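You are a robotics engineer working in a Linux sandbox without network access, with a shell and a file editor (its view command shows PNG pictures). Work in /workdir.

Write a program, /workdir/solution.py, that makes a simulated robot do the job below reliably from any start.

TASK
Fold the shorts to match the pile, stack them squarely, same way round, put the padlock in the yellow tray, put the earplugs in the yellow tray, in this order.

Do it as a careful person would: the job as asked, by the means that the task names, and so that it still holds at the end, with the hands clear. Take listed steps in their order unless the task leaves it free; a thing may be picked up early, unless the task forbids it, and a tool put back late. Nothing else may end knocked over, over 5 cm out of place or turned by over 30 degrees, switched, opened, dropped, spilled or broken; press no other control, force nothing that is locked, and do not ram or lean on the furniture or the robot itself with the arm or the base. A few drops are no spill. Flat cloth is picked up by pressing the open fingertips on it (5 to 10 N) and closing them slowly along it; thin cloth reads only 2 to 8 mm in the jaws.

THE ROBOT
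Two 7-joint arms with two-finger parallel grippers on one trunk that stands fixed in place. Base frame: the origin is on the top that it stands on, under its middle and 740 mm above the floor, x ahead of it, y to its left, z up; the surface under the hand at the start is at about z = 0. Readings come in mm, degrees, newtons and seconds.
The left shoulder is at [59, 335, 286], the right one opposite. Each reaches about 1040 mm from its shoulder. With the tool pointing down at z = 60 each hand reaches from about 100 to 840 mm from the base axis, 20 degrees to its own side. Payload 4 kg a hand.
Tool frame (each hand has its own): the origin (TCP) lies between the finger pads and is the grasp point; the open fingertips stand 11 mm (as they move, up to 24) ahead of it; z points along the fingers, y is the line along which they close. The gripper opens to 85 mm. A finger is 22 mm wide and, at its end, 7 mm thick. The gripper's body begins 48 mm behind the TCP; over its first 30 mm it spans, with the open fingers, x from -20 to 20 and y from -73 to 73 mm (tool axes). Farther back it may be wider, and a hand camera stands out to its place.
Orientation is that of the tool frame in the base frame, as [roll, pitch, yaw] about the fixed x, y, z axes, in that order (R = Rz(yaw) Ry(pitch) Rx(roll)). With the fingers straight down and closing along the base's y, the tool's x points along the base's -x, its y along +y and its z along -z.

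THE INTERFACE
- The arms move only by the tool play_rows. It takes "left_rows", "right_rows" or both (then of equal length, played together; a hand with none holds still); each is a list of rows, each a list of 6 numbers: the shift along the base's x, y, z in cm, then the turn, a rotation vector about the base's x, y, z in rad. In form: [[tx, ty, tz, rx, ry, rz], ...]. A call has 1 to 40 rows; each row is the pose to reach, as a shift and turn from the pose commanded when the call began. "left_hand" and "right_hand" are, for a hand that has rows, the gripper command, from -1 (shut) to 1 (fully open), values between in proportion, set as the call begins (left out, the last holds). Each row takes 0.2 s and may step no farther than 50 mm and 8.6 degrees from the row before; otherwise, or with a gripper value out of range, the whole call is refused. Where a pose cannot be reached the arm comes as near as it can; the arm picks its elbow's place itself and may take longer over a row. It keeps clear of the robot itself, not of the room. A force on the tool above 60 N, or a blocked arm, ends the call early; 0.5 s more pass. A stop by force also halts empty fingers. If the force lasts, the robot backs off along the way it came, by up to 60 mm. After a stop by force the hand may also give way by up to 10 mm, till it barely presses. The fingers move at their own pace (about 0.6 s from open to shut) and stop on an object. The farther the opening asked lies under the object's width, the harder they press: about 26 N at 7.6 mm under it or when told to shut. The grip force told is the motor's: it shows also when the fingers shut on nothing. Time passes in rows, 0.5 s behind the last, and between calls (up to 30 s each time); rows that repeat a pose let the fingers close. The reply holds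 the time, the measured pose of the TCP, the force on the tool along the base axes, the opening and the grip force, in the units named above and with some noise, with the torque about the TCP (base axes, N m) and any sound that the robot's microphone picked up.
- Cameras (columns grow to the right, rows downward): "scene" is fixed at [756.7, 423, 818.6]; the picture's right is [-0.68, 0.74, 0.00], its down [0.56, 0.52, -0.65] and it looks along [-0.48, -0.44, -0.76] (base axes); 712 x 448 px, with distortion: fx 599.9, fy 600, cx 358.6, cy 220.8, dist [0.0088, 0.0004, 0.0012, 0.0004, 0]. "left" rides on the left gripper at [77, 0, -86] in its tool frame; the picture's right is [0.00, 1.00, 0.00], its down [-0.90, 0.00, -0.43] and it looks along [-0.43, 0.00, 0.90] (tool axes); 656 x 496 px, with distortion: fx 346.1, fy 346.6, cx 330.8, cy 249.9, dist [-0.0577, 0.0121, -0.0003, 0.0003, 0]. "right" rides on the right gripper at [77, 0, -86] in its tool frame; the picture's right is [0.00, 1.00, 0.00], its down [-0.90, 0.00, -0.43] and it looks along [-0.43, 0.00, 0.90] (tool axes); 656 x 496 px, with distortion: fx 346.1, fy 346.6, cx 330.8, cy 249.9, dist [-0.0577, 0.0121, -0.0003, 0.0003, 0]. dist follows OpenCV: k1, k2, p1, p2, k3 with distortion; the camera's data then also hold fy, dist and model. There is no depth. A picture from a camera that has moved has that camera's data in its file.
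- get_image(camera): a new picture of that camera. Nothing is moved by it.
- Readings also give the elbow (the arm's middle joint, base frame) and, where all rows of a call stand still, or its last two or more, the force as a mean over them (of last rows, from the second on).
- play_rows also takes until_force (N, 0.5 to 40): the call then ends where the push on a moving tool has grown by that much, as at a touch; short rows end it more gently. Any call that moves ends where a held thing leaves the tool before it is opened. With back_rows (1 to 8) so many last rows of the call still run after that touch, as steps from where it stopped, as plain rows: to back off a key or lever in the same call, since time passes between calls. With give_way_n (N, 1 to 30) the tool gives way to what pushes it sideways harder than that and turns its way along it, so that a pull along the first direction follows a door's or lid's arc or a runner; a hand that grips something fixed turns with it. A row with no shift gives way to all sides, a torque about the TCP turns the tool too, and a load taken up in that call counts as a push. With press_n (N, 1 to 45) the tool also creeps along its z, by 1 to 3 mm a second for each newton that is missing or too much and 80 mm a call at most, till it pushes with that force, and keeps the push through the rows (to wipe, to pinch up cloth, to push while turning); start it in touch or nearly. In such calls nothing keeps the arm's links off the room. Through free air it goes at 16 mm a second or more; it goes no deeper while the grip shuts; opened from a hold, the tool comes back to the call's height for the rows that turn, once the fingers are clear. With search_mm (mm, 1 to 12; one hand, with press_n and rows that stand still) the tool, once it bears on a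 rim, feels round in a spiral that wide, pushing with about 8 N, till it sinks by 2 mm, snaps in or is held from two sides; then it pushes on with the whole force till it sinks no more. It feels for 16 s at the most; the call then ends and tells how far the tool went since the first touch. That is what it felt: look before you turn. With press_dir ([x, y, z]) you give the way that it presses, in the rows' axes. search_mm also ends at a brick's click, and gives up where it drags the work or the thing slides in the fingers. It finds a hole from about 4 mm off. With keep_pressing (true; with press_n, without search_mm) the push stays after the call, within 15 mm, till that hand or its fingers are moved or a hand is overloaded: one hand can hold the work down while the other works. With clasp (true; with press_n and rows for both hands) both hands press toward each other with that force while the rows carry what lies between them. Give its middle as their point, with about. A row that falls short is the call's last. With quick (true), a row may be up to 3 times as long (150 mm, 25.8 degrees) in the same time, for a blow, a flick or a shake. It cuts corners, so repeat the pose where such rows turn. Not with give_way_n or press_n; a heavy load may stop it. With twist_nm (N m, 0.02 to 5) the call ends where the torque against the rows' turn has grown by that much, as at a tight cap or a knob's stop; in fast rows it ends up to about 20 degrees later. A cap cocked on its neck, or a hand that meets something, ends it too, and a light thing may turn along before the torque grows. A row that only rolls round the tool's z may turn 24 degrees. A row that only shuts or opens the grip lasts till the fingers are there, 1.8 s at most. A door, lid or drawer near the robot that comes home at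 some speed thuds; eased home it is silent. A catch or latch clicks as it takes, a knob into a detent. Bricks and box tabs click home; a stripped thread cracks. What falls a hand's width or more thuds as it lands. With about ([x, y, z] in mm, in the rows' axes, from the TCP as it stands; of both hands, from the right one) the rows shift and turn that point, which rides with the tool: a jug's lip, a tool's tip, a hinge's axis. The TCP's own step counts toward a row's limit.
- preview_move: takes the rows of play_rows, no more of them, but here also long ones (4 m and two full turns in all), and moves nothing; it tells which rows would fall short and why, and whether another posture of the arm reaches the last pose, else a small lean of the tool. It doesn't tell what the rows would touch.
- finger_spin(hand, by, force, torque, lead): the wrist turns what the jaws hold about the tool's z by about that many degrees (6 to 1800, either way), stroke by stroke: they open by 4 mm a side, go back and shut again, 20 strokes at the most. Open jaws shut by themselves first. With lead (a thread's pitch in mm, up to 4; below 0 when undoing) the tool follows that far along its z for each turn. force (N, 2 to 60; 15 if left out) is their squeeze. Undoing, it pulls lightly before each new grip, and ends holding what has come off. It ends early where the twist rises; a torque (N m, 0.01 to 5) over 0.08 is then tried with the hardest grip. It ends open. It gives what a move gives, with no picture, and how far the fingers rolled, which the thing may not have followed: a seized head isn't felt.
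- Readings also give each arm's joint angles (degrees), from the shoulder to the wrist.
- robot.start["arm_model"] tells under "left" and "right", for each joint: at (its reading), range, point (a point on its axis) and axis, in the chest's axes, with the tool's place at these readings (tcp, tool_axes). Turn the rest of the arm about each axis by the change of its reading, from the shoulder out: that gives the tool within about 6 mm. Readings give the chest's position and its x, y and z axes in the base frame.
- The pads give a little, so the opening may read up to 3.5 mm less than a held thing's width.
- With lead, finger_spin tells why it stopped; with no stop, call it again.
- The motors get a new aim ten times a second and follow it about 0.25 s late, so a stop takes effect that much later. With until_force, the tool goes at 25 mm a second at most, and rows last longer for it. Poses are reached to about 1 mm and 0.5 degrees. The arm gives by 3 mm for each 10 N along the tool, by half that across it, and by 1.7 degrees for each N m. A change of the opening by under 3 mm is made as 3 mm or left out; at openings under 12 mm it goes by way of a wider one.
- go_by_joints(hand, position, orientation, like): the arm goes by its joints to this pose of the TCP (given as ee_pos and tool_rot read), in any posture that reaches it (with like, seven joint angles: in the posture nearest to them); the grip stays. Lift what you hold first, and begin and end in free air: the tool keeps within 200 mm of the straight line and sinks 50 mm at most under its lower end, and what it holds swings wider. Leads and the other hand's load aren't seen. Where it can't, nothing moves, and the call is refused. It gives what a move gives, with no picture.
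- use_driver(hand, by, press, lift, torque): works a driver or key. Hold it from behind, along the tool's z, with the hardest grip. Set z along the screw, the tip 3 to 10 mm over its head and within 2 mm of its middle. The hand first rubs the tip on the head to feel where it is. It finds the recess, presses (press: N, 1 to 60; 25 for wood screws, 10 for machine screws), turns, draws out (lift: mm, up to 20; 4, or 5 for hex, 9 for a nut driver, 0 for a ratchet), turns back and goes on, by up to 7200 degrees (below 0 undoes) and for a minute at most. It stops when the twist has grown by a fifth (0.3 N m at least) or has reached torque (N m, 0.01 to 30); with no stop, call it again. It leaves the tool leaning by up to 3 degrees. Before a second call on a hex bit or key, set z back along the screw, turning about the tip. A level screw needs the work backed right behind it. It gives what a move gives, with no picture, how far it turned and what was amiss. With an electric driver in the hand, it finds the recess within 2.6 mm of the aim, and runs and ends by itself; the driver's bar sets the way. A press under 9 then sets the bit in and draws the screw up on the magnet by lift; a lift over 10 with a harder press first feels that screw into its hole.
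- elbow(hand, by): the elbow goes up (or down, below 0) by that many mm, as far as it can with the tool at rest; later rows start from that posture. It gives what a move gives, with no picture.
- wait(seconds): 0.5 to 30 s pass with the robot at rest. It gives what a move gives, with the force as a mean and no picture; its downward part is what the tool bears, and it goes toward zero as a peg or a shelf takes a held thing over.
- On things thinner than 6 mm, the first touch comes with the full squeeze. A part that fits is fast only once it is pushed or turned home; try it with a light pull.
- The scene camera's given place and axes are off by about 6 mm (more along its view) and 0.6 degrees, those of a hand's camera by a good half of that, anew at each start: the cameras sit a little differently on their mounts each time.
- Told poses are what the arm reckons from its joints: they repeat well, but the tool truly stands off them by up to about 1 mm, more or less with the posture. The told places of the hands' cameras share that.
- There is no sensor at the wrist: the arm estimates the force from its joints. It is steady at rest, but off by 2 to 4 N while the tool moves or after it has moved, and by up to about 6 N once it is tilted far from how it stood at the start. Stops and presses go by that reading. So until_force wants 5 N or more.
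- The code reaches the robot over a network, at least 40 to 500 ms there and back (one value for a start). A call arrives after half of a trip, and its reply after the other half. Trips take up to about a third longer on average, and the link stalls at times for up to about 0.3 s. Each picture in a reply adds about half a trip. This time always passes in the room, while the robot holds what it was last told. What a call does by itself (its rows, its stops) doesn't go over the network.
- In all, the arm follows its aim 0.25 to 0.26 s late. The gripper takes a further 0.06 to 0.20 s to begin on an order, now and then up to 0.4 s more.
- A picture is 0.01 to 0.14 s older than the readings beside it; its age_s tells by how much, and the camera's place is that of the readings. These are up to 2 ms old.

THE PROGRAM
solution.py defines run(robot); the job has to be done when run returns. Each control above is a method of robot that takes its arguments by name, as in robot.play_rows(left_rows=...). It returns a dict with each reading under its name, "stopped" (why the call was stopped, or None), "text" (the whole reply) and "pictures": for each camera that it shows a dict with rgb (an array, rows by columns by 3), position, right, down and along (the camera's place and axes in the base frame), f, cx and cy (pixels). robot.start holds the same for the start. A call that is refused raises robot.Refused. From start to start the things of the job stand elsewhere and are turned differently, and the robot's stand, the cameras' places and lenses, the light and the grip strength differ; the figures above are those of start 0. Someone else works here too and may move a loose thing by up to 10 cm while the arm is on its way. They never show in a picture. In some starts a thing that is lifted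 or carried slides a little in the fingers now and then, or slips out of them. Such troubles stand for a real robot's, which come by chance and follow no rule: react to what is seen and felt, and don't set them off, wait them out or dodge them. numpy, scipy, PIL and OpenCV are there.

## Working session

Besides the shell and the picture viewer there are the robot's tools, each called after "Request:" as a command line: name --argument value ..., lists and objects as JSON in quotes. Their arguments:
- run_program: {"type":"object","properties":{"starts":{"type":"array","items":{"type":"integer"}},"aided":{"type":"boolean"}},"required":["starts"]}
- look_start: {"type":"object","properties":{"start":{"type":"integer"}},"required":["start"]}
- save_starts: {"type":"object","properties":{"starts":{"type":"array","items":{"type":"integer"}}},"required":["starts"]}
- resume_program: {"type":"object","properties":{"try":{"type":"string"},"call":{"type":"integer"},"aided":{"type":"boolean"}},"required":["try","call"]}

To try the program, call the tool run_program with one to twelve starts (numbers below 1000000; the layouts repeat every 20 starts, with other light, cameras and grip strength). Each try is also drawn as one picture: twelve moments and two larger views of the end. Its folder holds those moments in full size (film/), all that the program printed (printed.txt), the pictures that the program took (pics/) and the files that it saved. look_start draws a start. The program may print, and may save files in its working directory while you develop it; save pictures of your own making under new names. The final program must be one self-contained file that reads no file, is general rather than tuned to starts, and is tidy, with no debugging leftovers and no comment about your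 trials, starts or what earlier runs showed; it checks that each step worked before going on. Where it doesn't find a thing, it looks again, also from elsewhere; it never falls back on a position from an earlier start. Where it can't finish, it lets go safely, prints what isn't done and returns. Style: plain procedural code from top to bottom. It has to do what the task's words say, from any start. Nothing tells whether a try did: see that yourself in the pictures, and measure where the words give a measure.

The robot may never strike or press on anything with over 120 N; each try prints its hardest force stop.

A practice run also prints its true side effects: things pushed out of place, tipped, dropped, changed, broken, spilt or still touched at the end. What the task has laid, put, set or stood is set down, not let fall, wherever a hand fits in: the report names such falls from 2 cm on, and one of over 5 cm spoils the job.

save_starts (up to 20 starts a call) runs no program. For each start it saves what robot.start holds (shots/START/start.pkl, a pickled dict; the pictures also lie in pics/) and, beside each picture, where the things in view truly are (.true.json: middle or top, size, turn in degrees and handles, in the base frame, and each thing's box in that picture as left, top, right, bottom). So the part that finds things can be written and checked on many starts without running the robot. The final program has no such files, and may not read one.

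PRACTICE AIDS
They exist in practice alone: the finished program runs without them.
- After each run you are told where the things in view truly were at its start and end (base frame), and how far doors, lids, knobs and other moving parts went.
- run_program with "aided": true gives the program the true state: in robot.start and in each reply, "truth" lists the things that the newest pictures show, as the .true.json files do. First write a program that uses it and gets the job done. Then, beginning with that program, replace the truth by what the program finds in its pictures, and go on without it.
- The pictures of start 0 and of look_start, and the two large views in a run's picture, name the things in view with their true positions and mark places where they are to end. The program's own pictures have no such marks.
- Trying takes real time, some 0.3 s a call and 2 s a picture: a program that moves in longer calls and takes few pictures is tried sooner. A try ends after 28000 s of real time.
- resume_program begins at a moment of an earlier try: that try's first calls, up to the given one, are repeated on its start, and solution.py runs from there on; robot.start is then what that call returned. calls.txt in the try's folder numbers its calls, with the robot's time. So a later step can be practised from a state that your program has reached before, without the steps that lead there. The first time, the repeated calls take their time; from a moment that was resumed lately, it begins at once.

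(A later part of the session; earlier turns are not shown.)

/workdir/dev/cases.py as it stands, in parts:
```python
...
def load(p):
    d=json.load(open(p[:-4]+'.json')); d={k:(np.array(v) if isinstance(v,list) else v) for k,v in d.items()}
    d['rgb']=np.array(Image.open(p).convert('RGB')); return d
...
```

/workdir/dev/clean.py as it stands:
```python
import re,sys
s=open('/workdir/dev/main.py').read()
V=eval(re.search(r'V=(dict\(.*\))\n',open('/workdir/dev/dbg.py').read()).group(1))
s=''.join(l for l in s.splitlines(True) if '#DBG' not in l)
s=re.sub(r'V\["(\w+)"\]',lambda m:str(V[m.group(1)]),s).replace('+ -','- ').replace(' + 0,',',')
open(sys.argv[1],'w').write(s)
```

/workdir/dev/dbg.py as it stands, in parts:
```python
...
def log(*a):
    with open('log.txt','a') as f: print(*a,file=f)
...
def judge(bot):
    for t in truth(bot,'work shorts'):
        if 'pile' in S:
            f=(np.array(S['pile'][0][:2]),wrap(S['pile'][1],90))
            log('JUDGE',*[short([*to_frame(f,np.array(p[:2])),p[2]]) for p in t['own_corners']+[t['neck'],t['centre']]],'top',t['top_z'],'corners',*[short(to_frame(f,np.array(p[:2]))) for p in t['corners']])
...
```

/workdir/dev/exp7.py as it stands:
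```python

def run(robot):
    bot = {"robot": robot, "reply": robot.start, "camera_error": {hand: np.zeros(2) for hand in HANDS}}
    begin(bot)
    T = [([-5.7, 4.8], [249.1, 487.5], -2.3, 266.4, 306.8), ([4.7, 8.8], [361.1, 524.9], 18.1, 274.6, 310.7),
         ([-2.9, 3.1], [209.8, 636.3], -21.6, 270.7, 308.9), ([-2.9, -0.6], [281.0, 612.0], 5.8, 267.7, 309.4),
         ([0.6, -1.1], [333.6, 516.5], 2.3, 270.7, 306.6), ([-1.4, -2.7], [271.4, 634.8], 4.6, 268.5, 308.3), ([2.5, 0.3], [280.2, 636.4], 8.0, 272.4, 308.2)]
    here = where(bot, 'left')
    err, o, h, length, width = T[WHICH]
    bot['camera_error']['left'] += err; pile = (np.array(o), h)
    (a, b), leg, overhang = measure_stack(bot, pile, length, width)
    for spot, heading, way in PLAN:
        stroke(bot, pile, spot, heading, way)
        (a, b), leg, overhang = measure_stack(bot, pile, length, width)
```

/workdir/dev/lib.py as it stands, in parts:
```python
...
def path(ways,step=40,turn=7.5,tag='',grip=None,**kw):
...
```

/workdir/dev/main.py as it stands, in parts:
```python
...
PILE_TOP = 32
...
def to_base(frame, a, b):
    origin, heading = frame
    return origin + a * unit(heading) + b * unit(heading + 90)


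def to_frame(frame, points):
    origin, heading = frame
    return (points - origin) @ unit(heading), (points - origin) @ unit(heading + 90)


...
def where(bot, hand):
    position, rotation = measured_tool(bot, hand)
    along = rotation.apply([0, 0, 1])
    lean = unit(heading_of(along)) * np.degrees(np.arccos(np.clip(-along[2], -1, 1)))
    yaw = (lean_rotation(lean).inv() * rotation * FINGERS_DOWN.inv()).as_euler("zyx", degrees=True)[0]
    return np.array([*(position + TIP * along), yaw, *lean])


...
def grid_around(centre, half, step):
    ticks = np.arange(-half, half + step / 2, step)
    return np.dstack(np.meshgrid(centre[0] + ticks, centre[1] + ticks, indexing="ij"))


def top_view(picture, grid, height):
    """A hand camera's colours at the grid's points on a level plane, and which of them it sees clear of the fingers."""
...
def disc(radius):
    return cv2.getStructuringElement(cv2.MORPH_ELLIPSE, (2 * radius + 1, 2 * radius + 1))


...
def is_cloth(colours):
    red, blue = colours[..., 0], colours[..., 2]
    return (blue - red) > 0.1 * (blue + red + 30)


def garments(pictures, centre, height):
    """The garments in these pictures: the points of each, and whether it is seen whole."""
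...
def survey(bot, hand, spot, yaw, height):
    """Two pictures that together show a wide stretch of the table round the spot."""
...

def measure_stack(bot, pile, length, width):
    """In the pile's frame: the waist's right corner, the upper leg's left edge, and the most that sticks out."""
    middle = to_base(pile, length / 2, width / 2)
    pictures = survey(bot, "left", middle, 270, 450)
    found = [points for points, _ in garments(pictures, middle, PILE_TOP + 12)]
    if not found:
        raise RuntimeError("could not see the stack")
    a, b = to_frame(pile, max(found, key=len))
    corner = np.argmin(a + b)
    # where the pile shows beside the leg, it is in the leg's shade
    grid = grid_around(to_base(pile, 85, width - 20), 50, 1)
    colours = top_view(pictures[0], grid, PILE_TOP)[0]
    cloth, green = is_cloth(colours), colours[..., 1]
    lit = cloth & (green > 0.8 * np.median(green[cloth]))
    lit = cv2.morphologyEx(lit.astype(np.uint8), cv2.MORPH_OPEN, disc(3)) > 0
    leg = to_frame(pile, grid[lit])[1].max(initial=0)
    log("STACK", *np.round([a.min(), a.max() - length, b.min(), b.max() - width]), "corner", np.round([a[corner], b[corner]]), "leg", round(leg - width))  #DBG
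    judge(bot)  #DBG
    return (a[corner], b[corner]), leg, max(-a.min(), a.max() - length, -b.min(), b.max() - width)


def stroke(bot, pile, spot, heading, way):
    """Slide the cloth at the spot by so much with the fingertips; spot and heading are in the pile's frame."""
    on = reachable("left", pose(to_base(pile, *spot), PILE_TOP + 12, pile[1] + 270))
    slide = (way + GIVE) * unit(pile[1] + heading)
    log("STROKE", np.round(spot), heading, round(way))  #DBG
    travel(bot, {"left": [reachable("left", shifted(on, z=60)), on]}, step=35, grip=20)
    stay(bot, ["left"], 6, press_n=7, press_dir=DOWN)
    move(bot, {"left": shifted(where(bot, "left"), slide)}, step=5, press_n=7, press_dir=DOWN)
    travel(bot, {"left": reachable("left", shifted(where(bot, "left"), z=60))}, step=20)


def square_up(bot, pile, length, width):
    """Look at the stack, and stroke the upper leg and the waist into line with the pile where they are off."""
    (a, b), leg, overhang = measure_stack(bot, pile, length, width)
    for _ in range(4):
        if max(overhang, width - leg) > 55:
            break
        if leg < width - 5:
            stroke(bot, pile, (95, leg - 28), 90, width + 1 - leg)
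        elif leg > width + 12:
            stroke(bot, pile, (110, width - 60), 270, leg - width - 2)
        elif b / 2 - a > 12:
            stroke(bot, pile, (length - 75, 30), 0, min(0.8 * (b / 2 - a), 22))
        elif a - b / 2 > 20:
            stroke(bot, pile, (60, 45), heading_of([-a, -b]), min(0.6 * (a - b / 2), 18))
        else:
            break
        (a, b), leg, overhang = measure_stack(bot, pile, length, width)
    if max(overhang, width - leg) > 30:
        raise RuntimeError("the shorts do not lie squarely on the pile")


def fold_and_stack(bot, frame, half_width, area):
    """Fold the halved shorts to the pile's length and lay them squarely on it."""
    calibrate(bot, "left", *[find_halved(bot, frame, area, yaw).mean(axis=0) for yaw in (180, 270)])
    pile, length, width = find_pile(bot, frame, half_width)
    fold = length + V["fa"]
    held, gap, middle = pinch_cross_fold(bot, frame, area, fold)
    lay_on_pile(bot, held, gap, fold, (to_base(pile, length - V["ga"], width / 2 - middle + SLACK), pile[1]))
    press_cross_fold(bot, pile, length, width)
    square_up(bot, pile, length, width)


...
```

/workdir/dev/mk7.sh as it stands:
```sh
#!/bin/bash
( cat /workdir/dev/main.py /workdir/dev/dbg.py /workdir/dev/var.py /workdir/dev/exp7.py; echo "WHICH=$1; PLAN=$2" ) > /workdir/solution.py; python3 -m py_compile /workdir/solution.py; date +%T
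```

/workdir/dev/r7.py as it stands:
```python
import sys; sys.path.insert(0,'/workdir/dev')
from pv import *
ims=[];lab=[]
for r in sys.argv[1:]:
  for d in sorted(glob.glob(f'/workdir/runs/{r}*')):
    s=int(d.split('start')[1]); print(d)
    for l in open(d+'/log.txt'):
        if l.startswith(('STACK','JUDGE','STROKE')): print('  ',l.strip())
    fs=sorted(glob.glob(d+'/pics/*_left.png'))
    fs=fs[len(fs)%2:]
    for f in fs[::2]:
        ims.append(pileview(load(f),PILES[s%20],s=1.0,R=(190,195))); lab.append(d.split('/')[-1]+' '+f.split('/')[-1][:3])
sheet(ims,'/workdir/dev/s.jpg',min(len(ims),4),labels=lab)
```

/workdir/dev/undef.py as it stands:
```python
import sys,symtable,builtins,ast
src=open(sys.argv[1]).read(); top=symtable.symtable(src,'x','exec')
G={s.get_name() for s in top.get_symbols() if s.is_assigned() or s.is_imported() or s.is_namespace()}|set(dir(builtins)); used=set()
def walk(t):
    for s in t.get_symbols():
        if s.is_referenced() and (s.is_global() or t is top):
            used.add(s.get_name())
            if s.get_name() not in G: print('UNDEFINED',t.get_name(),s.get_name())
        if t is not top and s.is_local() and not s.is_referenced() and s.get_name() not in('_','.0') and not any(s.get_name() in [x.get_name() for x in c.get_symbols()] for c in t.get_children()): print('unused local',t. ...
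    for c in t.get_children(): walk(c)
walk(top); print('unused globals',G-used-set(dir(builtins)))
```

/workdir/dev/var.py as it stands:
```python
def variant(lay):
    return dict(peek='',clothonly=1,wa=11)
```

Request:
resume_program --try "042_start156" --call 69 --aided true

```text
start 156: the program ran to its end; ended at 174 s after 20 calls; force stops 0; side effects: none; picture: runs/045_start156/film.png
truly, at the start (base frame, mm): blue work shorts middle [372.0, 295.0, 3.0], its own corners (two of the hem, then the upper outer ends) [[610.0, -22.0, 7.0], [610.0, 612.0, 7.0], [130.0, 493.0, 7.0], [131.0, 100.0, 11.0]], the middle of its top edge [130.0, 295.0, 2.0], 100% lying open; padlock middle [524.0, -200.0, 9.0], turned -96.0 degrees; issue tray top [380.0, -95.0, 4.0], turned 90.0 degrees; earplugs middle [592.0, -117.0, 10.0], turned 100.0 degrees; yellow tray middle [380.0, -95.0, 13.0], turned 90.0 degrees
truly, at the end (base frame, mm): blue work shorts middle [413.0, 795.0, 43.0], its own corners (two of the hem, then the upper outer ends) [[318.0, 932.0, 33.0], [303.0, 944.0, 13.0], [269.0, 825.0, 36.0], [271.0, 818.0, 59.0]], the middle of its top edge [302.0, 642.0, 46.0], 30% lying open; padlock middle [524.0, -200.0, 9.0], turned -96.0 degrees; issue tray top [380.0, -95.0, 4.0], turned 90.0 degrees; earplugs middle [592.0, -117.0, 10.0], turned 100.0 degrees; folded blue shorts middle [392.0, 810.0, 24.0], turned 98.0 degrees; folded blue shorts middle [396.0, 816.0, 8.0], turned 95.0 degrees; yellow tray middle [380.0, -95.0, 13.0], turned 90.0 degrees
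```

```bash
cd /workdir && dev/mk7.sh 5 "[((232,30),250,20)]"
```

```text
12:14:33
```

Request:
resume_program --try "042_start159" --call 53 --aided true

```text
start 159: the program ran to its end; ended at 150 s after 12 calls; force stops 0; side effects: none; picture: runs/046_start159/film.png
truly, at the start (base frame, mm): blue work shorts middle [372.0, 295.0, 3.0], its own corners (two of the hem, then the upper outer ends) [[610.0, -22.0, 7.0], [610.0, 612.0, 7.0], [130.0, 493.0, 7.0], [131.0, 100.0, 11.0]], the middle of its top edge [130.0, 295.0, 2.0], 100% lying open; padlock middle [513.0, -200.0, 9.0], turned -44.0 degrees; issue tray top [380.0, -95.0, 4.0], turned 90.0 degrees; earplugs middle [518.0, -95.0, 10.0], turned -21.0 degrees; yellow tray middle [380.0, -95.0, 13.0], turned 90.0 degrees
truly, at the end (base frame, mm): blue work shorts middle [405.0, 786.0, 42.0], its own corners (two of the hem, then the upper outer ends) [[317.0, 927.0, 33.0], [302.0, 941.0, 20.0], [261.0, 843.0, 36.0], [265.0, 827.0, 53.0]], the middle of its top edge [270.0, 649.0, 42.0], 29% lying open; padlock middle [513.0, -200.0, 9.0], turned -44.0 degrees; issue tray top [380.0, -95.0, 4.0], turned 90.0 degrees; earplugs middle [518.0, -95.0, 10.0], turned -21.0 degrees; folded blue shorts middle [393.0, 801.0, 24.0], turned 95.0 degrees; folded blue shorts middle [398.0, 807.0, 8.0], turned 93.0 degrees; yellow tray middle [380.0, -95.0, 13.0], turned 90.0 degrees
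```

```bash
cd /workdir && cp dev/clean_042.py solution.py; python3 dev/r7.py 045 046
```

```text
/workdir/runs/045_start156
   STACK 6.0 10.0 5.0 -3.0 corner [ 9. 10.] leg -2
   JUDGE [-56,132,33] [-69,146,13] [-121,32,35] [-121,30,57] [-113,-150,48] [18,-16,43] top 70.0 corners [-81,142] [-111,-152] [128,-135] [140,121]
   STROKE [236  30] 250 20
   STACK 6.0 11.0 4.0 -3.0 corner [ 9. 10.] leg -2
   JUDGE [-56,131,33] [-69,145,13] [-120,32,35] [-120,29,58] [-113,-151,48] [19,-17,43] top 66.0 corners [-80,141] [-112,-152] [129,-140] [141,121]
   STROKE [240  24] 250 14
   STACK 7.0 11.0 2.0 -3.0 corner [ 9. 12.] leg -2
   JUDGE [-56,131,33] [-69,145,13] [-120,32,36] [-119,25,59] [-113,-154,46] [19,-18,43] top 65.0 corners [-80,141] [-113,-154] [119,-150] [142,118]
/workdir/runs/046_start159
   STACK -1.0 1.0 10.0 -3.0 corner [-1. 19.] leg -4
   JUDGE [-65,132,33] [-78,147,20] [-128,53,35] [-125,38,52] [-135,-141,43] [11,-15,42] top 67.0 corners [-85,142] [-135,-141] [120,-141] [136,109]
   STROKE [232  30] 250 20
   STACK -3.0 2.0 1.0 -3.0 corner [-1. 19.] leg -4
   JUDGE [-65,132,33] [-78,147,20] [-128,53,36] [-125,37,53] [-136,-141,42] [11,-16,42] top 63.0 corners [-85,142] [-136,-141] [116,-148] [137,108]
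```

View /workdir/dev/s.jpg

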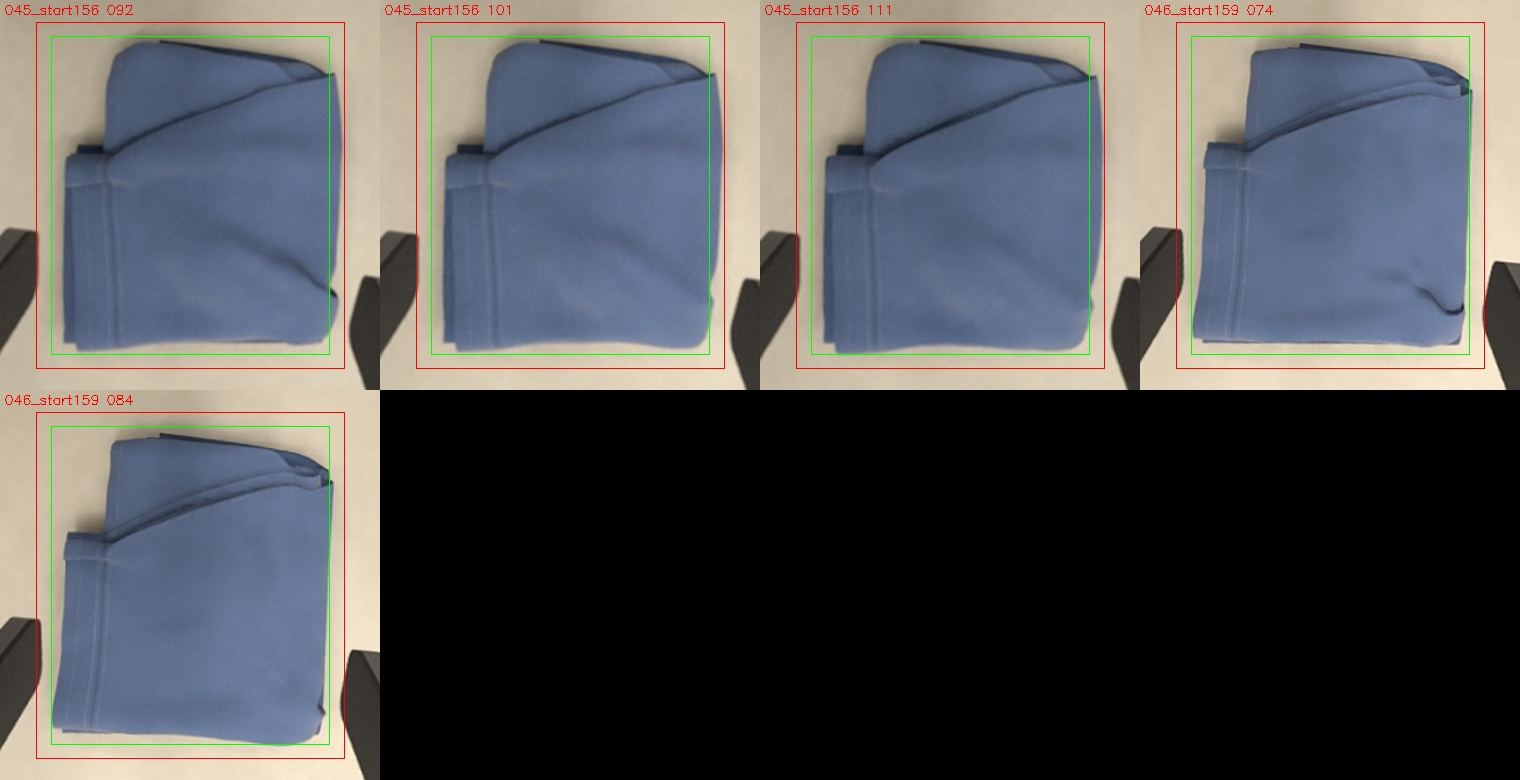

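```bash
cd /workdir && cat > dev/t_co.py <<'EOF'
import sys,pickle,re,json; sys.path.insert(0,'/workdir/dev')
from state import *
NECK={'036':dict(zip(range(144,156),[(-139,-160),(-130,-163),(-140,-149),(-124,-157),(-111,-171),(-139,-151),(-146,-141),(-111,-165),(-119,-161),(-130,-154),(-137,-147),(-145,-150)])),
'042':dict(zip(range(156,168),[(-113,-150),(-140,-143),(-124,-156),(-135,-141),(-126,-155),(-140,-143),(-124,-157),(-121,-158),(-136,-149),(-137,-146),(-122,-150),(-105,-168)]))}
rows=[]
for cf in sorted(glob.glob('/tmp/st_*.pkl')):
    name=cf[8:-4]; r,s=name.split('_start'); err,(pile,length,width),views=pickle.load(open(cf,'rb'))
    if r in NECK: T=[None]*(len(views)-1)+[NECK[r][int(s)]]
    elif r in('040','028'):
        T=[json.loads(re.findall(r'\[[^\]]*\]',l)[4])[:2] for l in open(f'/workdir/runs/{name}/log.txt') if l.startswith('JUDGE')]
    else: continue
    for ps,t in zip(views,T):
        if t is None: continue
        mid=M.to_base(pile,length/2,width/2)
        a,b=M.to_frame(pile,max([p for p,_ in M.garments(ps,mid,44)],key=len))
        c=np.argmin(a+b); front=np.percentile(a[b<50],0.3); side=np.percentile(b[a<60],0.3)
        rows.append((t[1]+158,t[0]+139,name,a[c],b[c],front,side))
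last=None
for r in sorted(rows): 
    if r[2]!=last: print('%-13s true %3d %3d   corner %3.0f %3.0f  front %3.0f side %3.0f'%(r[2],r[1],r[0],*r[3:]))
    last=r[2]
EOF
python3 dev/t_co.py
```

```text
036_start148  true  28 -13   corner  20 -11  front   8 side -13
042_start167  true  34 -10   corner  11  10  front  11 side  -8
040_start153  true  23  -9   corner  17  -8  front  10 side  -8
040_start151  true  30  -9   corner  24 -10  front   9 side -10
028_start86   true  13  -7   corner  11 -10  front   9 side  -8
040_start143  true  20  -7   corner  19 -13  front   6 side -11
036_start151  true  28  -7   corner  23  -9  front  10 side  -8
036_start145  true   9  -5   corner   8  -7  front   7 side  -6
040_start146  true  11  -5   corner   7  -6  front   6 side  -5
028_start91   true   2  -4   corner  -3  -5  front  -3 side  -4
028_start71   true   9  -3   corner   3  -8  front   3 side  -7
036_start152  true  20  -3   corner  16   1  front   7 side   0
036_start144  true   0  -2   corner  -5  -3  front  -4 side  -3
040_start153  true  22  -2   corner  16  -2  front   9 side  -2
028_start63   true -10  -1   corner -10  -7  front  -9 side  -6
028_start80   true  22  -1   corner   6  11  front   6 side  -0
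028_start77   true  -2   0   corner  -5  -3  front  -3 side  -2
040_start63   true   1   0   corner  -2  -0  front  -0 side  -2
042_start163  true  18   0   corner  15  -5  front   7 side  -3
036_start147  true  15   1   corner   9  -1  front   9 side  -1
042_start162  true  15   1   corner  16  -8  front   4 side  -6
028_start88   true  25   1   corner  20  -6  front   7 side  -6
028_start90   true   8   2   corner   5  -2  front   4 side  -2
040_start143  true  11   2   corner  10  -1  front   5 side  -1
028_start86   true  12   2   corner   8   2  front   8 side   1
042_start158  true  15   2   corner  13   2  front   8 side   2
028_start80   true  21   2   corner   6  13  front   6 side   4
040_start151  true  27   2   corner   8  12  front   9 side   1
028_start89   true  -4   3   corner  -5   1  front  -4 side   2
042_start160  true  13   3   corner  11  -4  front   6 side  -4
028_start84   true   5   4   corner   2   3  front   1 side   2
036_start153  true   9   4   corner   5   4  front   2 side   5
036_start149  true   0   7   corner   1   3  front   1 side   3
036_start155  true  -6   8   corner -10   3  front  -8 side   3
040_start155  true  -3   8   corner  -5   7  front  -6 side   6
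028_start66   true   4   8   corner  -2   9  front  -2 side   7
042_start166  true  17   8   corner  15   8  front  11 side   7
042_start156  true  26   8   corner   9  12  front   8 side   6
036_start146  true  -1   9   corner  -5  10  front  -4 side   7
028_start85   true   0   9   corner  -2   7  front  -2 side   7
040_start149  true   0   9   corner  -2   4  front  -2 side   5
042_start164  true   3   9   corner  -0  13  front  -2 side  12
040_start144  true  -2  10   corner  -3   7  front  -4 side   7
028_start90   true   7  10   corner   4   6  front   2 side   6
040_start144  true  -1  11   corner  -5   9  front  -4 side   7
036_start154  true   2  11   corner   2   3  front   1 side   3
042_start165  true   2  12   corner  -1   9  front  -1 side   8
028_start85   true  -1  13   corner  -3  13  front  -3 side  11
040_start149  true   1  13   corner  -1  11  front  -1 side  10
040_start150  true   6  14   corner   6   9  front   7 side   9
040_start148  true  17  14   corner  11   7  front   8 side   3
042_start157  true  -1  15   corner  -4  11  front  -3 side  10
042_start161  true  -1  15   corner  -1  13  front  -2 side  11
036_start150  true  -7  17   corner  -8  16  front  -6 side   8
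042_start159  true   4  17   corner  -1  19  front   0 side  12
040_start150  true  -4  23   corner  -4  19  front  -4 side  11
```

```bash
cd /workdir && cp dev/main.py dev/main_042.py && python3 - <<'EOF'
s=open('/workdir/dev/main.py').read()
i=s.index('def measure_stack('); j=s.index('def stroke(')
s=s[:i]+'''def upper_leg_edge(picture, pile, width):
    """How far to the left the upper leg reaches. Where the pile shows beside it, it is in the leg's shade."""
    grid = grid_around(to_base(pile, 85, width - 20), 50, 1)
    colours = top_view(picture, grid, PILE_TOP)[0]
    cloth, green = is_cloth(colours), colours[..., 1]
    lit = cloth & (green > 0.8 * np.median(green[cloth]))
    lit = cv2.morphologyEx(lit.astype(np.uint8), cv2.MORPH_OPEN, disc(3)) > 0
    return to_frame(pile, grid[lit])[1].max(initial=0)


def is_creased(picture, pile, length):
    """Whether a dark line shows where the right hand held the cross fold."""
    grid = grid_around(to_base(pile, length - 55, 75), 75, 1)
    colours, seen = top_view(picture, grid, PILE_TOP + 18)
    cloth, blue = is_cloth(colours) & seen, colours[..., 2]
    shade = cv2.GaussianBlur(np.where(cloth, blue / np.median(blue[cloth]), 1), (0, 0), 1.5)
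    inner = (cv2.erode(cloth.astype(np.uint8), disc(8)) > 0) & (to_frame(pile, grid)[1] > 30)
    return (cv2.morphologyEx(shade, cv2.MORPH_BLACKHAT, disc(10))[inner] > 0.1).sum() > 100


def measure_stack(bot, pile, length, width):
    """In the pile's frame: the two edges at the waist's right corner, and the upper leg's left edge.

    Also whether the top is creased, and the most by which the shorts are off the pile's outline.
    """
    middle = to_base(pile, length / 2, width / 2)
    pictures = survey(bot, "left", middle, 270, 450)
    found = [points for points, _ in garments(pictures, middle, PILE_TOP + 12)]
    if not found:
        raise RuntimeError("could not see the stack")
    a, b = to_frame(pile, max(found, key=len))
    leg = upper_leg_edge(pictures[0], pile, width)
    log("STACK", *np.round([a.min(), a.max() - length, b.min(), b.max() - width]), "front", round(a[b < 50].min(initial=length)), "side", round(b[a < 60].min(initial=width)), "leg", round(leg - width), is_creased(pictures[1], pile, length))  #DBG
    judge(bot)  #DBG
    return {"waist": a[b < 50].min(initial=length), "side": b[a < 60].min(initial=width), "leg": leg,
            "creased": is_creased(pictures[1], pile, length),
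            "off": max(-a.min(), a.max() - length, -b.min(), b.max() - width, width - leg)}


'''+s[j:]
i=s.index('def square_up('); j=s.index('def fold_and_stack(')
s=s[:i]+'''def square_up(bot, pile, length, width):
    """Look at the stack, stroke out a crease, and stroke the upper leg and the waist into line with the pile."""
    stack = measure_stack(bot, pile, length, width)
    for _ in range(5):
        leg, skew = stack["leg"], max(stack["side"], 3) - stack["waist"]
        if stack["off"] > 55:
            break
        if stack["creased"]:
            stroke(bot, pile, (length - 36, 30), 250, 20)
        elif leg < width - 4:
            stroke(bot, pile, (95, leg - 28), 90, width + 2 - leg)
        elif leg > width + 12:
            stroke(bot, pile, (110, width - 60), 270, leg - width - 2)
        elif skew > 11:
            stroke(bot, pile, (length - 75, 30), 0, min(0.7 * skew, 22))
        elif stack["side"] < -8:
            stroke(bot, pile, (60, 50), 135, min(5 - stack["side"], 20))
        else:
            break
        stack = measure_stack(bot, pile, length, width)
    if stack["off"] > 30:
        raise RuntimeError("the shorts do not lie squarely on the pile")


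'''+s[j:]
open('/workdir/dev/main.py','w').write(s)
EOF
python3 dev/clean.py dev/clean_out.py && awk 'length>120' dev/clean_out.py; python3 dev/undef.py 2>&1 | tail -3; cat > dev/t_sq.py <<'EOF'
import sys,pickle,glob; sys.path.insert(0,'/workdir/dev')
import numpy as np, clean_out as M
for cf in sorted(glob.glob('/tmp/st_0[234]*.pkl')):
    name=cf[8:-4]
    if name[:3] not in('029','036','040','042'): continue
    err,pile,views=pickle.load(open(cf,'rb')); out=[]
    for ps in views:
        M.survey=lambda *a:ps; st=M.measure_stack(None,*pile); acts=[]
        def stroke(bot,p,spot,h,w): acts.append((h,round(w))); raise StopIteration
        M.stroke=stroke
        try: M.square_up(None,*pile)
        except StopIteration: pass
        out.append(f"w{st['waist']:.0f} s{st['side']:.0f} l{st['leg']-pile[2]:.0f} {'CREASE' if st['creased'] else ''}{acts or ''}")
    print(name,' | '.join(out))
EOF
python3 dev/t_sq.py
```

```text
    src=open(sys.argv[1]).read(); top=symtable.symtable(src,'x','exec')
             ~~~~~~~~^^^
IndexError: list index out of range
029_start140 w4 s6 l-0 
029_start141 w-3 s5 l4 
029_start142 w3 s6 l-5 [(90, 7)]
029_start143 w5 s-10 l2 [(135, 15)]
029_start92 w6 s-8 l-2 
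029_start93 w9 s-9 l-15 [(90, 17)] | w9 s-1 l2 
029_start94 w8 s-5 l10 
029_start95 w-6 s5 l5 
029_start96 w6 s1 l4 
029_start97 w-1 s-0 l-3 
029_start98 w6 s-5 l5 
029_start99 w-5 s10 l5 [(0, 11)]
036_start144 w-5 s-4 l4 
036_start145 w6 s-7 l-4 [(90, 6)]
036_start146 w-6 s2 l-11 [(90, 13)] | w-5 s5 l-0 
036_start147 w8 s-4 l-8 [(90, 10)] | w8 s-2 l-1 
036_start148 w7 s-15 l-0 [(135, 20)]
036_start149 w-12 s4 l-10 [(90, 12)] | w-11 s6 l-0 [(0, 12)] | w-1 s2 l-1 
036_start150 w-6 s2 l-10 [(90, 12)] | w-8 s6 l1 [(0, 10)]
036_start151 w9 s-14 l-7 [(90, 9)] | w8 s-10 l-1 [(135, 15)]
036_start152 w6 s-1 l-1 
036_start153 w0 s4 l-3 
036_start154 w-1 s2 l-3 
036_start155 w-10 s2 l10 [(0, 9)]
040_start143 w5 s-13 l6 [(135, 18)] | w4 s-2 l7 
040_start144 w-5 s7 l17 [(270, 15)] | w-5 s7 l16 [(270, 14)] | w-5 s7 l15 [(270, 13)] | w-5 s7 l15 [(270, 13)] | w-5 s5 l14 [(270, 12)]
040_start146 w4 s-6 l3 
040_start148 w7 s3 l-1 
040_start149 w-3 s4 l-10 [(90, 12)] | w-3 s9 l2 [(0, 8)]
040_start150 w-5 s9 l-0 [(0, 10)] | w6 s9 l-1 
040_start151 w8 s-12 l-14 [(90, 16)] | w8 s-1 l1 
040_start153 w9 s-10 l-13 [(90, 15)] | w8 s-3 l-1 
040_start155 w-7 s6 l-3 [(0, 9)]
040_start63 w-2 s-3 l5 
042_start156 w7 s-10 l-10 CREASE[(250, 20)] | w6 s-5 l-10 CREASE[(250, 20)] | w7 s5 l-2 CREASE[(250, 20)]
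042_start157 w-5 s9 l-2 [(0, 9)]
042_start158 w6 s-4 l-6 [(90, 8)] | w6 s0 l-0 
042_start159 w-1 s11 l-4 CREASE[(250, 20)]
042_start160 w6 s-4 l0 
042_start161 w-4 s10 l-2 [(0, 10)]
042_start162 w6 s-20 l2 [(135, 20)] | w5 s-12 l3 [(135, 17)] | w2 s-8 l3 [(135, 13)]
042_start163 w5 s-6 l9 
042_start164 w-2 s11 l3 [(0, 10)]
042_start165 w-3 s3 l-9 [(90, 11)] | w-3 s7 l-1 
042_start166 w10 s6 l15 [(270, 13)] | w10 s5 l2 
042_start167 w10 s-16 l-7 CREASE[(250, 20)] | w10 s-11 l0 CREASE[(250, 20)]
```

```bash
cd /workdir && python3 - <<'EOF'
s=open('/workdir/dev/main.py').read()
old='''    for _ in range(5):
        leg, skew'''
assert s.count(old)==1; s=s.replace(old,'''    for strokes in range(6):
        leg, skew''')
old='        if stack["creased"]:\n'
assert s.count(old)==1; s=s.replace(old,'        if stack["creased"] and strokes < 2:\n')
open('/workdir/dev/main.py','w').write(s)
s=open('/workdir/dev/exp7.py').read()
i=s.index('    (a, b), leg')
s=s[:i].replace('272.4, 308.2)]','272.4, 308.2), ([2.8, 2.8], [254.3, 634.8], 16.3, 272.1, 308.9)]')+'    square_up(bot, pile, length, width)\n'
open('/workdir/dev/exp7.py','w').write(s)
EOF
grep -n get_image runs/042_start167/calls.txt | awk -F: '{print $1}' | head -20 | tr '\n' ' '; dev/mk7.sh 5 "[]"
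```

```text
4 6 8 9 19 21 23 25 27 29 31 33 55 57 63 65 67 69 71 73 12:18:25
```

Request:
resume_program --try "042_start159" --call 53 --aided true

```text
start 159: the program ran to its end; ended at 176 s after 28 calls; force stops 0; side effects: none; picture: runs/047_start159/film.png
truly, at the start (base frame, mm): blue work shorts middle [372.0, 295.0, 3.0], its own corners (two of the hem, then the upper outer ends) [[610.0, -22.0, 7.0], [610.0, 612.0, 7.0], [130.0, 493.0, 7.0], [131.0, 100.0, 11.0]], the middle of its top edge [130.0, 295.0, 2.0], 100% lying open; padlock middle [513.0, -200.0, 9.0], turned -44.0 degrees; issue tray top [380.0, -95.0, 4.0], turned 90.0 degrees; earplugs middle [518.0, -95.0, 10.0], turned -21.0 degrees; yellow tray middle [380.0, -95.0, 13.0], turned 90.0 degrees
truly, at the end (base frame, mm): blue work shorts middle [407.0, 786.0, 41.0], its own corners (two of the hem, then the upper outer ends) [[317.0, 927.0, 33.0], [304.0, 948.0, 19.0], [263.0, 842.0, 36.0], [268.0, 823.0, 55.0]], the middle of its top edge [275.0, 648.0, 46.0], 30% lying open; padlock middle [513.0, -200.0, 9.0], turned -44.0 degrees; issue tray top [380.0, -95.0, 4.0], turned 90.0 degrees; earplugs middle [518.0, -95.0, 10.0], turned -21.0 degrees; folded blue shorts middle [394.0, 801.0, 24.0], turned 95.0 degrees; folded blue shorts middle [398.0, 807.0, 8.0], turned 93.0 degrees; yellow tray middle [380.0, -95.0, 13.0], turned 90.0 degrees
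```

```bash
cd /workdir && dev/mk7.sh 7 "[]"
```

```text
12:22:00
```

Request:
resume_program --try "042_start167" --call 53 --aided true

```text
start 167: the program ran to its end; ended at 169 s after 28 calls; force stops 0; side effects: none; picture: runs/048_start167/film.png
truly, at the start (base frame, mm): blue work shorts middle [372.0, 295.0, 3.0], its own corners (two of the hem, then the upper outer ends) [[610.0, -22.0, 7.0], [610.0, 612.0, 7.0], [130.0, 493.0, 7.0], [131.0, 100.0, 11.0]], the middle of its top edge [130.0, 295.0, 2.0], 100% lying open; padlock middle [563.0, -235.0, 9.0], turned 135.0 degrees; issue tray top [380.0, -95.0, 4.0], turned 90.0 degrees; earplugs middle [583.0, -116.0, 10.0], turned 100.0 degrees; yellow tray middle [380.0, -95.0, 13.0], turned 90.0 degrees
truly, at the end (base frame, mm): blue work shorts middle [361.0, 809.0, 41.0], its own corners (two of the hem, then the upper outer ends) [[239.0, 923.0, 33.0], [219.0, 950.0, 28.0], [214.0, 810.0, 34.0], [213.0, 808.0, 56.0]], the middle of its top edge [276.0, 638.0, 44.0], 30% lying open; padlock middle [563.0, -235.0, 9.0], turned 135.0 degrees; issue tray top [380.0, -95.0, 4.0], turned 90.0 degrees; earplugs middle [583.0, -116.0, 10.0], turned 100.0 degrees; folded blue shorts middle [339.0, 824.0, 24.0], turned 107.0 degrees; folded blue shorts middle [342.0, 831.0, 8.0], turned 105.0 degrees; yellow tray middle [380.0, -95.0, 13.0], turned 90.0 degrees
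```

```bash
cd /workdir && cp dev/clean_042.py solution.py; python3 dev/r7.py 047 048
```

```text
/workdir/runs/047_start159
   STACK -1.0 1.0 10.0 -3.0 front -1 side 10 leg -4 True
   JUDGE [-65,132,33] [-78,147,20] [-128,53,35] [-125,38,52] [-135,-141,43] [11,-15,42] top 67.0 corners [-85,142] [-135,-141] [120,-141] [136,109]
   STROKE [232.  30.] 250 20
   STACK -3.0 2.0 0.0 -3.0 front -3 side 10 leg -4 False
   JUDGE [-65,132,33] [-78,147,20] [-127,53,36] [-124,37,53] [-136,-141,41] [11,-17,42] top 64.0 corners [-85,142] [-136,-141] [116,-148] [137,107]
   STROKE [ 95. 276.] 90 6
   STACK -3.0 2.0 1.0 -1.0 front -3 side 11 leg 1 False
   JUDGE [-65,132,33] [-77,154,19] [-127,54,36] [-124,38,53] [-136,-140,42] [11,-15,41] top 64.0 corners [-82,150] [-136,-140] [116,-147] [137,108]
   STROKE [194.  30.] 0 9
   STACK 3.0 3.0 3.0 -0.0 front 3 side 12 leg 2 False
   JUDGE [-66,132,33] [-77,154,19] [-127,52,36] [-124,33,55] [-132,-142,46] [12,-16,41] top 64.0 corners [-83,150] [-132,-142] [118,-145] [136,109]
/workdir/runs/048_start167
   STACK 4.0 8.0 -16.0 -3.0 front 10 side -16 leg -6 True
   JUDGE [-68,124,33] [-80,148,31] [-124,12,34] [-125,6,57] [-103,-175,42] [19,-25,42] top 71.0 corners [-80,148] [-103,-175] [125,-151] [133,119]
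   STROKE [236.  30.] 250 20
   STACK 4.0 5.0 -17.0 -3.0 front 10 side -17 leg -7 False
   JUDGE [-67,124,33] [-80,147,32] [-124,12,34] [-123,4,59] [-103,-176,41] [18,-25,41] top 62.0 corners [-80,147] [-103,-176] [124,-158] [133,118]
   STROKE [ 95. 274.] 90 9
   STACK 5.0 5.0 -11.0 -3.0 front 10 side -11 leg 0 False
   JUDGE [-67,124,33] [-78,156,28] [-122,18,34] [-122,11,59] [-106,-168,43] [18,-22,41] top 62.0 corners [-78,156] [-106,-168] [122,-156] [135,119]
   STROKE [60 50] 135 16
   STACK 3.0 5.0 -3.0 -3.0 front 10 side -3 leg 0 False
   JUDGE [-67,124,33] [-78,156,28] [-124,23,34] [-125,22,56] [-115,-159,44] [17,-21,41] top 59.0 corners [-78,156] [-115,-159] [118,-156] [135,119]
```

View /workdir/dev/s.jpg

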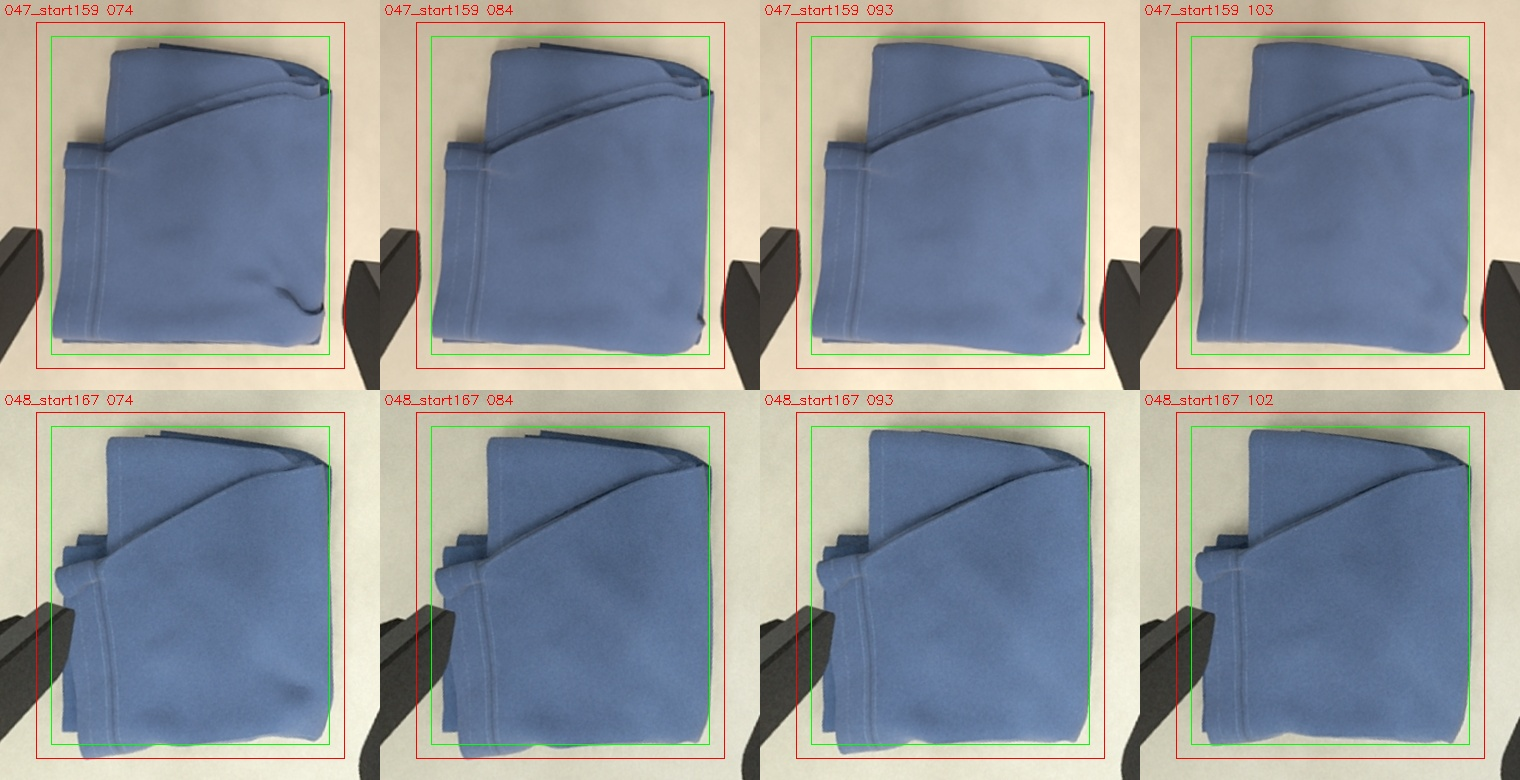

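```bash
cd /workdir && python3 dev/clean.py /workdir/solution.py && cp solution.py dev/clean_049.py && python3 -m py_compile solution.py && python3 dev/undef.py solution.py; awk 'length>120' solution.py; grep -nE "DBG|log\(|V\[" solution.py; sed -n '/^def upper_leg_edge/,/^def fold_and_stack/p' solution.py
```

```text
unused local stay rows
unused local move here
unused local move facing
unused local blobs least
unused local blobs labels
unused local blobs stats
unused local garments height
unused local find_garment y_range
unused local lowest along
unused local lowest across
unused local measure_flat points
unused local measure_flat end
unused local pinch_right_edge spot
unused local carry gap
unused local carry poses
unused local slide_from_wall yaw
unused local stand_down poses
unused globals {'run'}
def upper_leg_edge(picture, pile, width):
    """How far to the left the upper leg reaches. Where the pile shows beside it, it is in the leg's shade."""
    grid = grid_around(to_base(pile, 85, width - 20), 50, 1)
    colours = top_view(picture, grid, PILE_TOP)[0]
    cloth, green = is_cloth(colours), colours[..., 1]
    lit = cloth & (green > 0.8 * np.median(green[cloth]))
    lit = cv2.morphologyEx(lit.astype(np.uint8), cv2.MORPH_OPEN, disc(3)) > 0
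    return to_frame(pile, grid[lit])[1].max(initial=0)


def is_creased(picture, pile, length):
    """Whether a dark line shows where the right hand held the cross fold."""
    grid = grid_around(to_base(pile, length - 55, 75), 75, 1)
    colours, seen = top_view(picture, grid, PILE_TOP + 18)
    cloth, blue = is_cloth(colours) & seen, colours[..., 2]
    shade = cv2.GaussianBlur(np.where(cloth, blue / np.median(blue[cloth]), 1), (0, 0), 1.5)
    inner = (cv2.erode(cloth.astype(np.uint8), disc(8)) > 0) & (to_frame(pile, grid)[1] > 30)
    return (cv2.morphologyEx(shade, cv2.MORPH_BLACKHAT, disc(10))[inner] > 0.1).sum() > 100


def measure_stack(bot, pile, length, width):
    """In the pile's frame: the two edges at the waist's right corner, and the upper leg's left edge.

    Also whether the top is creased, and the most by which the shorts are off the pile's outline.
    """
    middle = to_base(pile, length / 2, width / 2)
    pictures = survey(bot, "left", middle, 270, 450)
    found = [points for points, _ in garments(pictures, middle, PILE_TOP + 12)]
    if not found:
        raise RuntimeError("could not see the stack")
    a, b = to_frame(pile, max(found, key=len))
    leg = upper_leg_edge(pictures[0], pile, width)
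    return {"waist": a[b < 50].min(initial=length), "side": b[a < 60].min(initial=width), "leg": leg,
            "creased": is_creased(pictures[1], pile, length),
            "off": max(-a.min(), a.max() - length, -b.min(), b.max() - width, width - leg)}


def stroke(bot, pile, spot, heading, way):
    """Slide the cloth at the spot by so much with the fingertips; spot and heading are in the pile's frame."""
    on = reachable("left", pose(to_base(pile, *spot), PILE_TOP + 12, pile[1] + 270))
    slide = (way + GIVE) * unit(pile[1] + heading)
    travel(bot, {"left": [reachable("left", shifted(on, z=60)), on]}, step=35, grip=20)
    stay(bot, ["left"], 6, press_n=7, press_dir=DOWN)
    move(bot, {"left": shifted(where(bot, "left"), slide)}, step=5, press_n=7, press_dir=DOWN)
    travel(bot, {"left": reachable("left", shifted(where(bot, "left"), z=60))}, step=20)


def square_up(bot, pile, length, width):
    """Look at the stack, stroke out a crease, and stroke the upper leg and the waist into line with the pile."""
    stack = measure_stack(bot, pile, length, width)
    for strokes in range(6):
        leg, skew = stack["leg"], max(stack["side"], 3) - stack["waist"]
        if stack["off"] > 55:
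            break
        if stack["creased"] and strokes < 2:
            stroke(bot, pile, (length - 36, 30), 250, 20)
        elif leg < width - 4:
            stroke(bot, pile, (95, leg - 28), 90, width + 2 - leg)
        elif leg > width + 12:
            stroke(bot, pile, (110, width - 60), 270, leg - width - 2)
        elif skew > 11:
            stroke(bot, pile, (length - 75, 30), 0, min(0.7 * skew, 22))
        elif stack["side"] < -8:
            stroke(bot, pile, (60, 50), 135, min(5 - stack["side"], 20))
        else:
            break
        stack = measure_stack(bot, pile, length, width)
    if stack["off"] > 30:
        raise RuntimeError("the shorts do not lie squarely on the pile")


def fold_and_stack(bot, frame, half_width, area):
```

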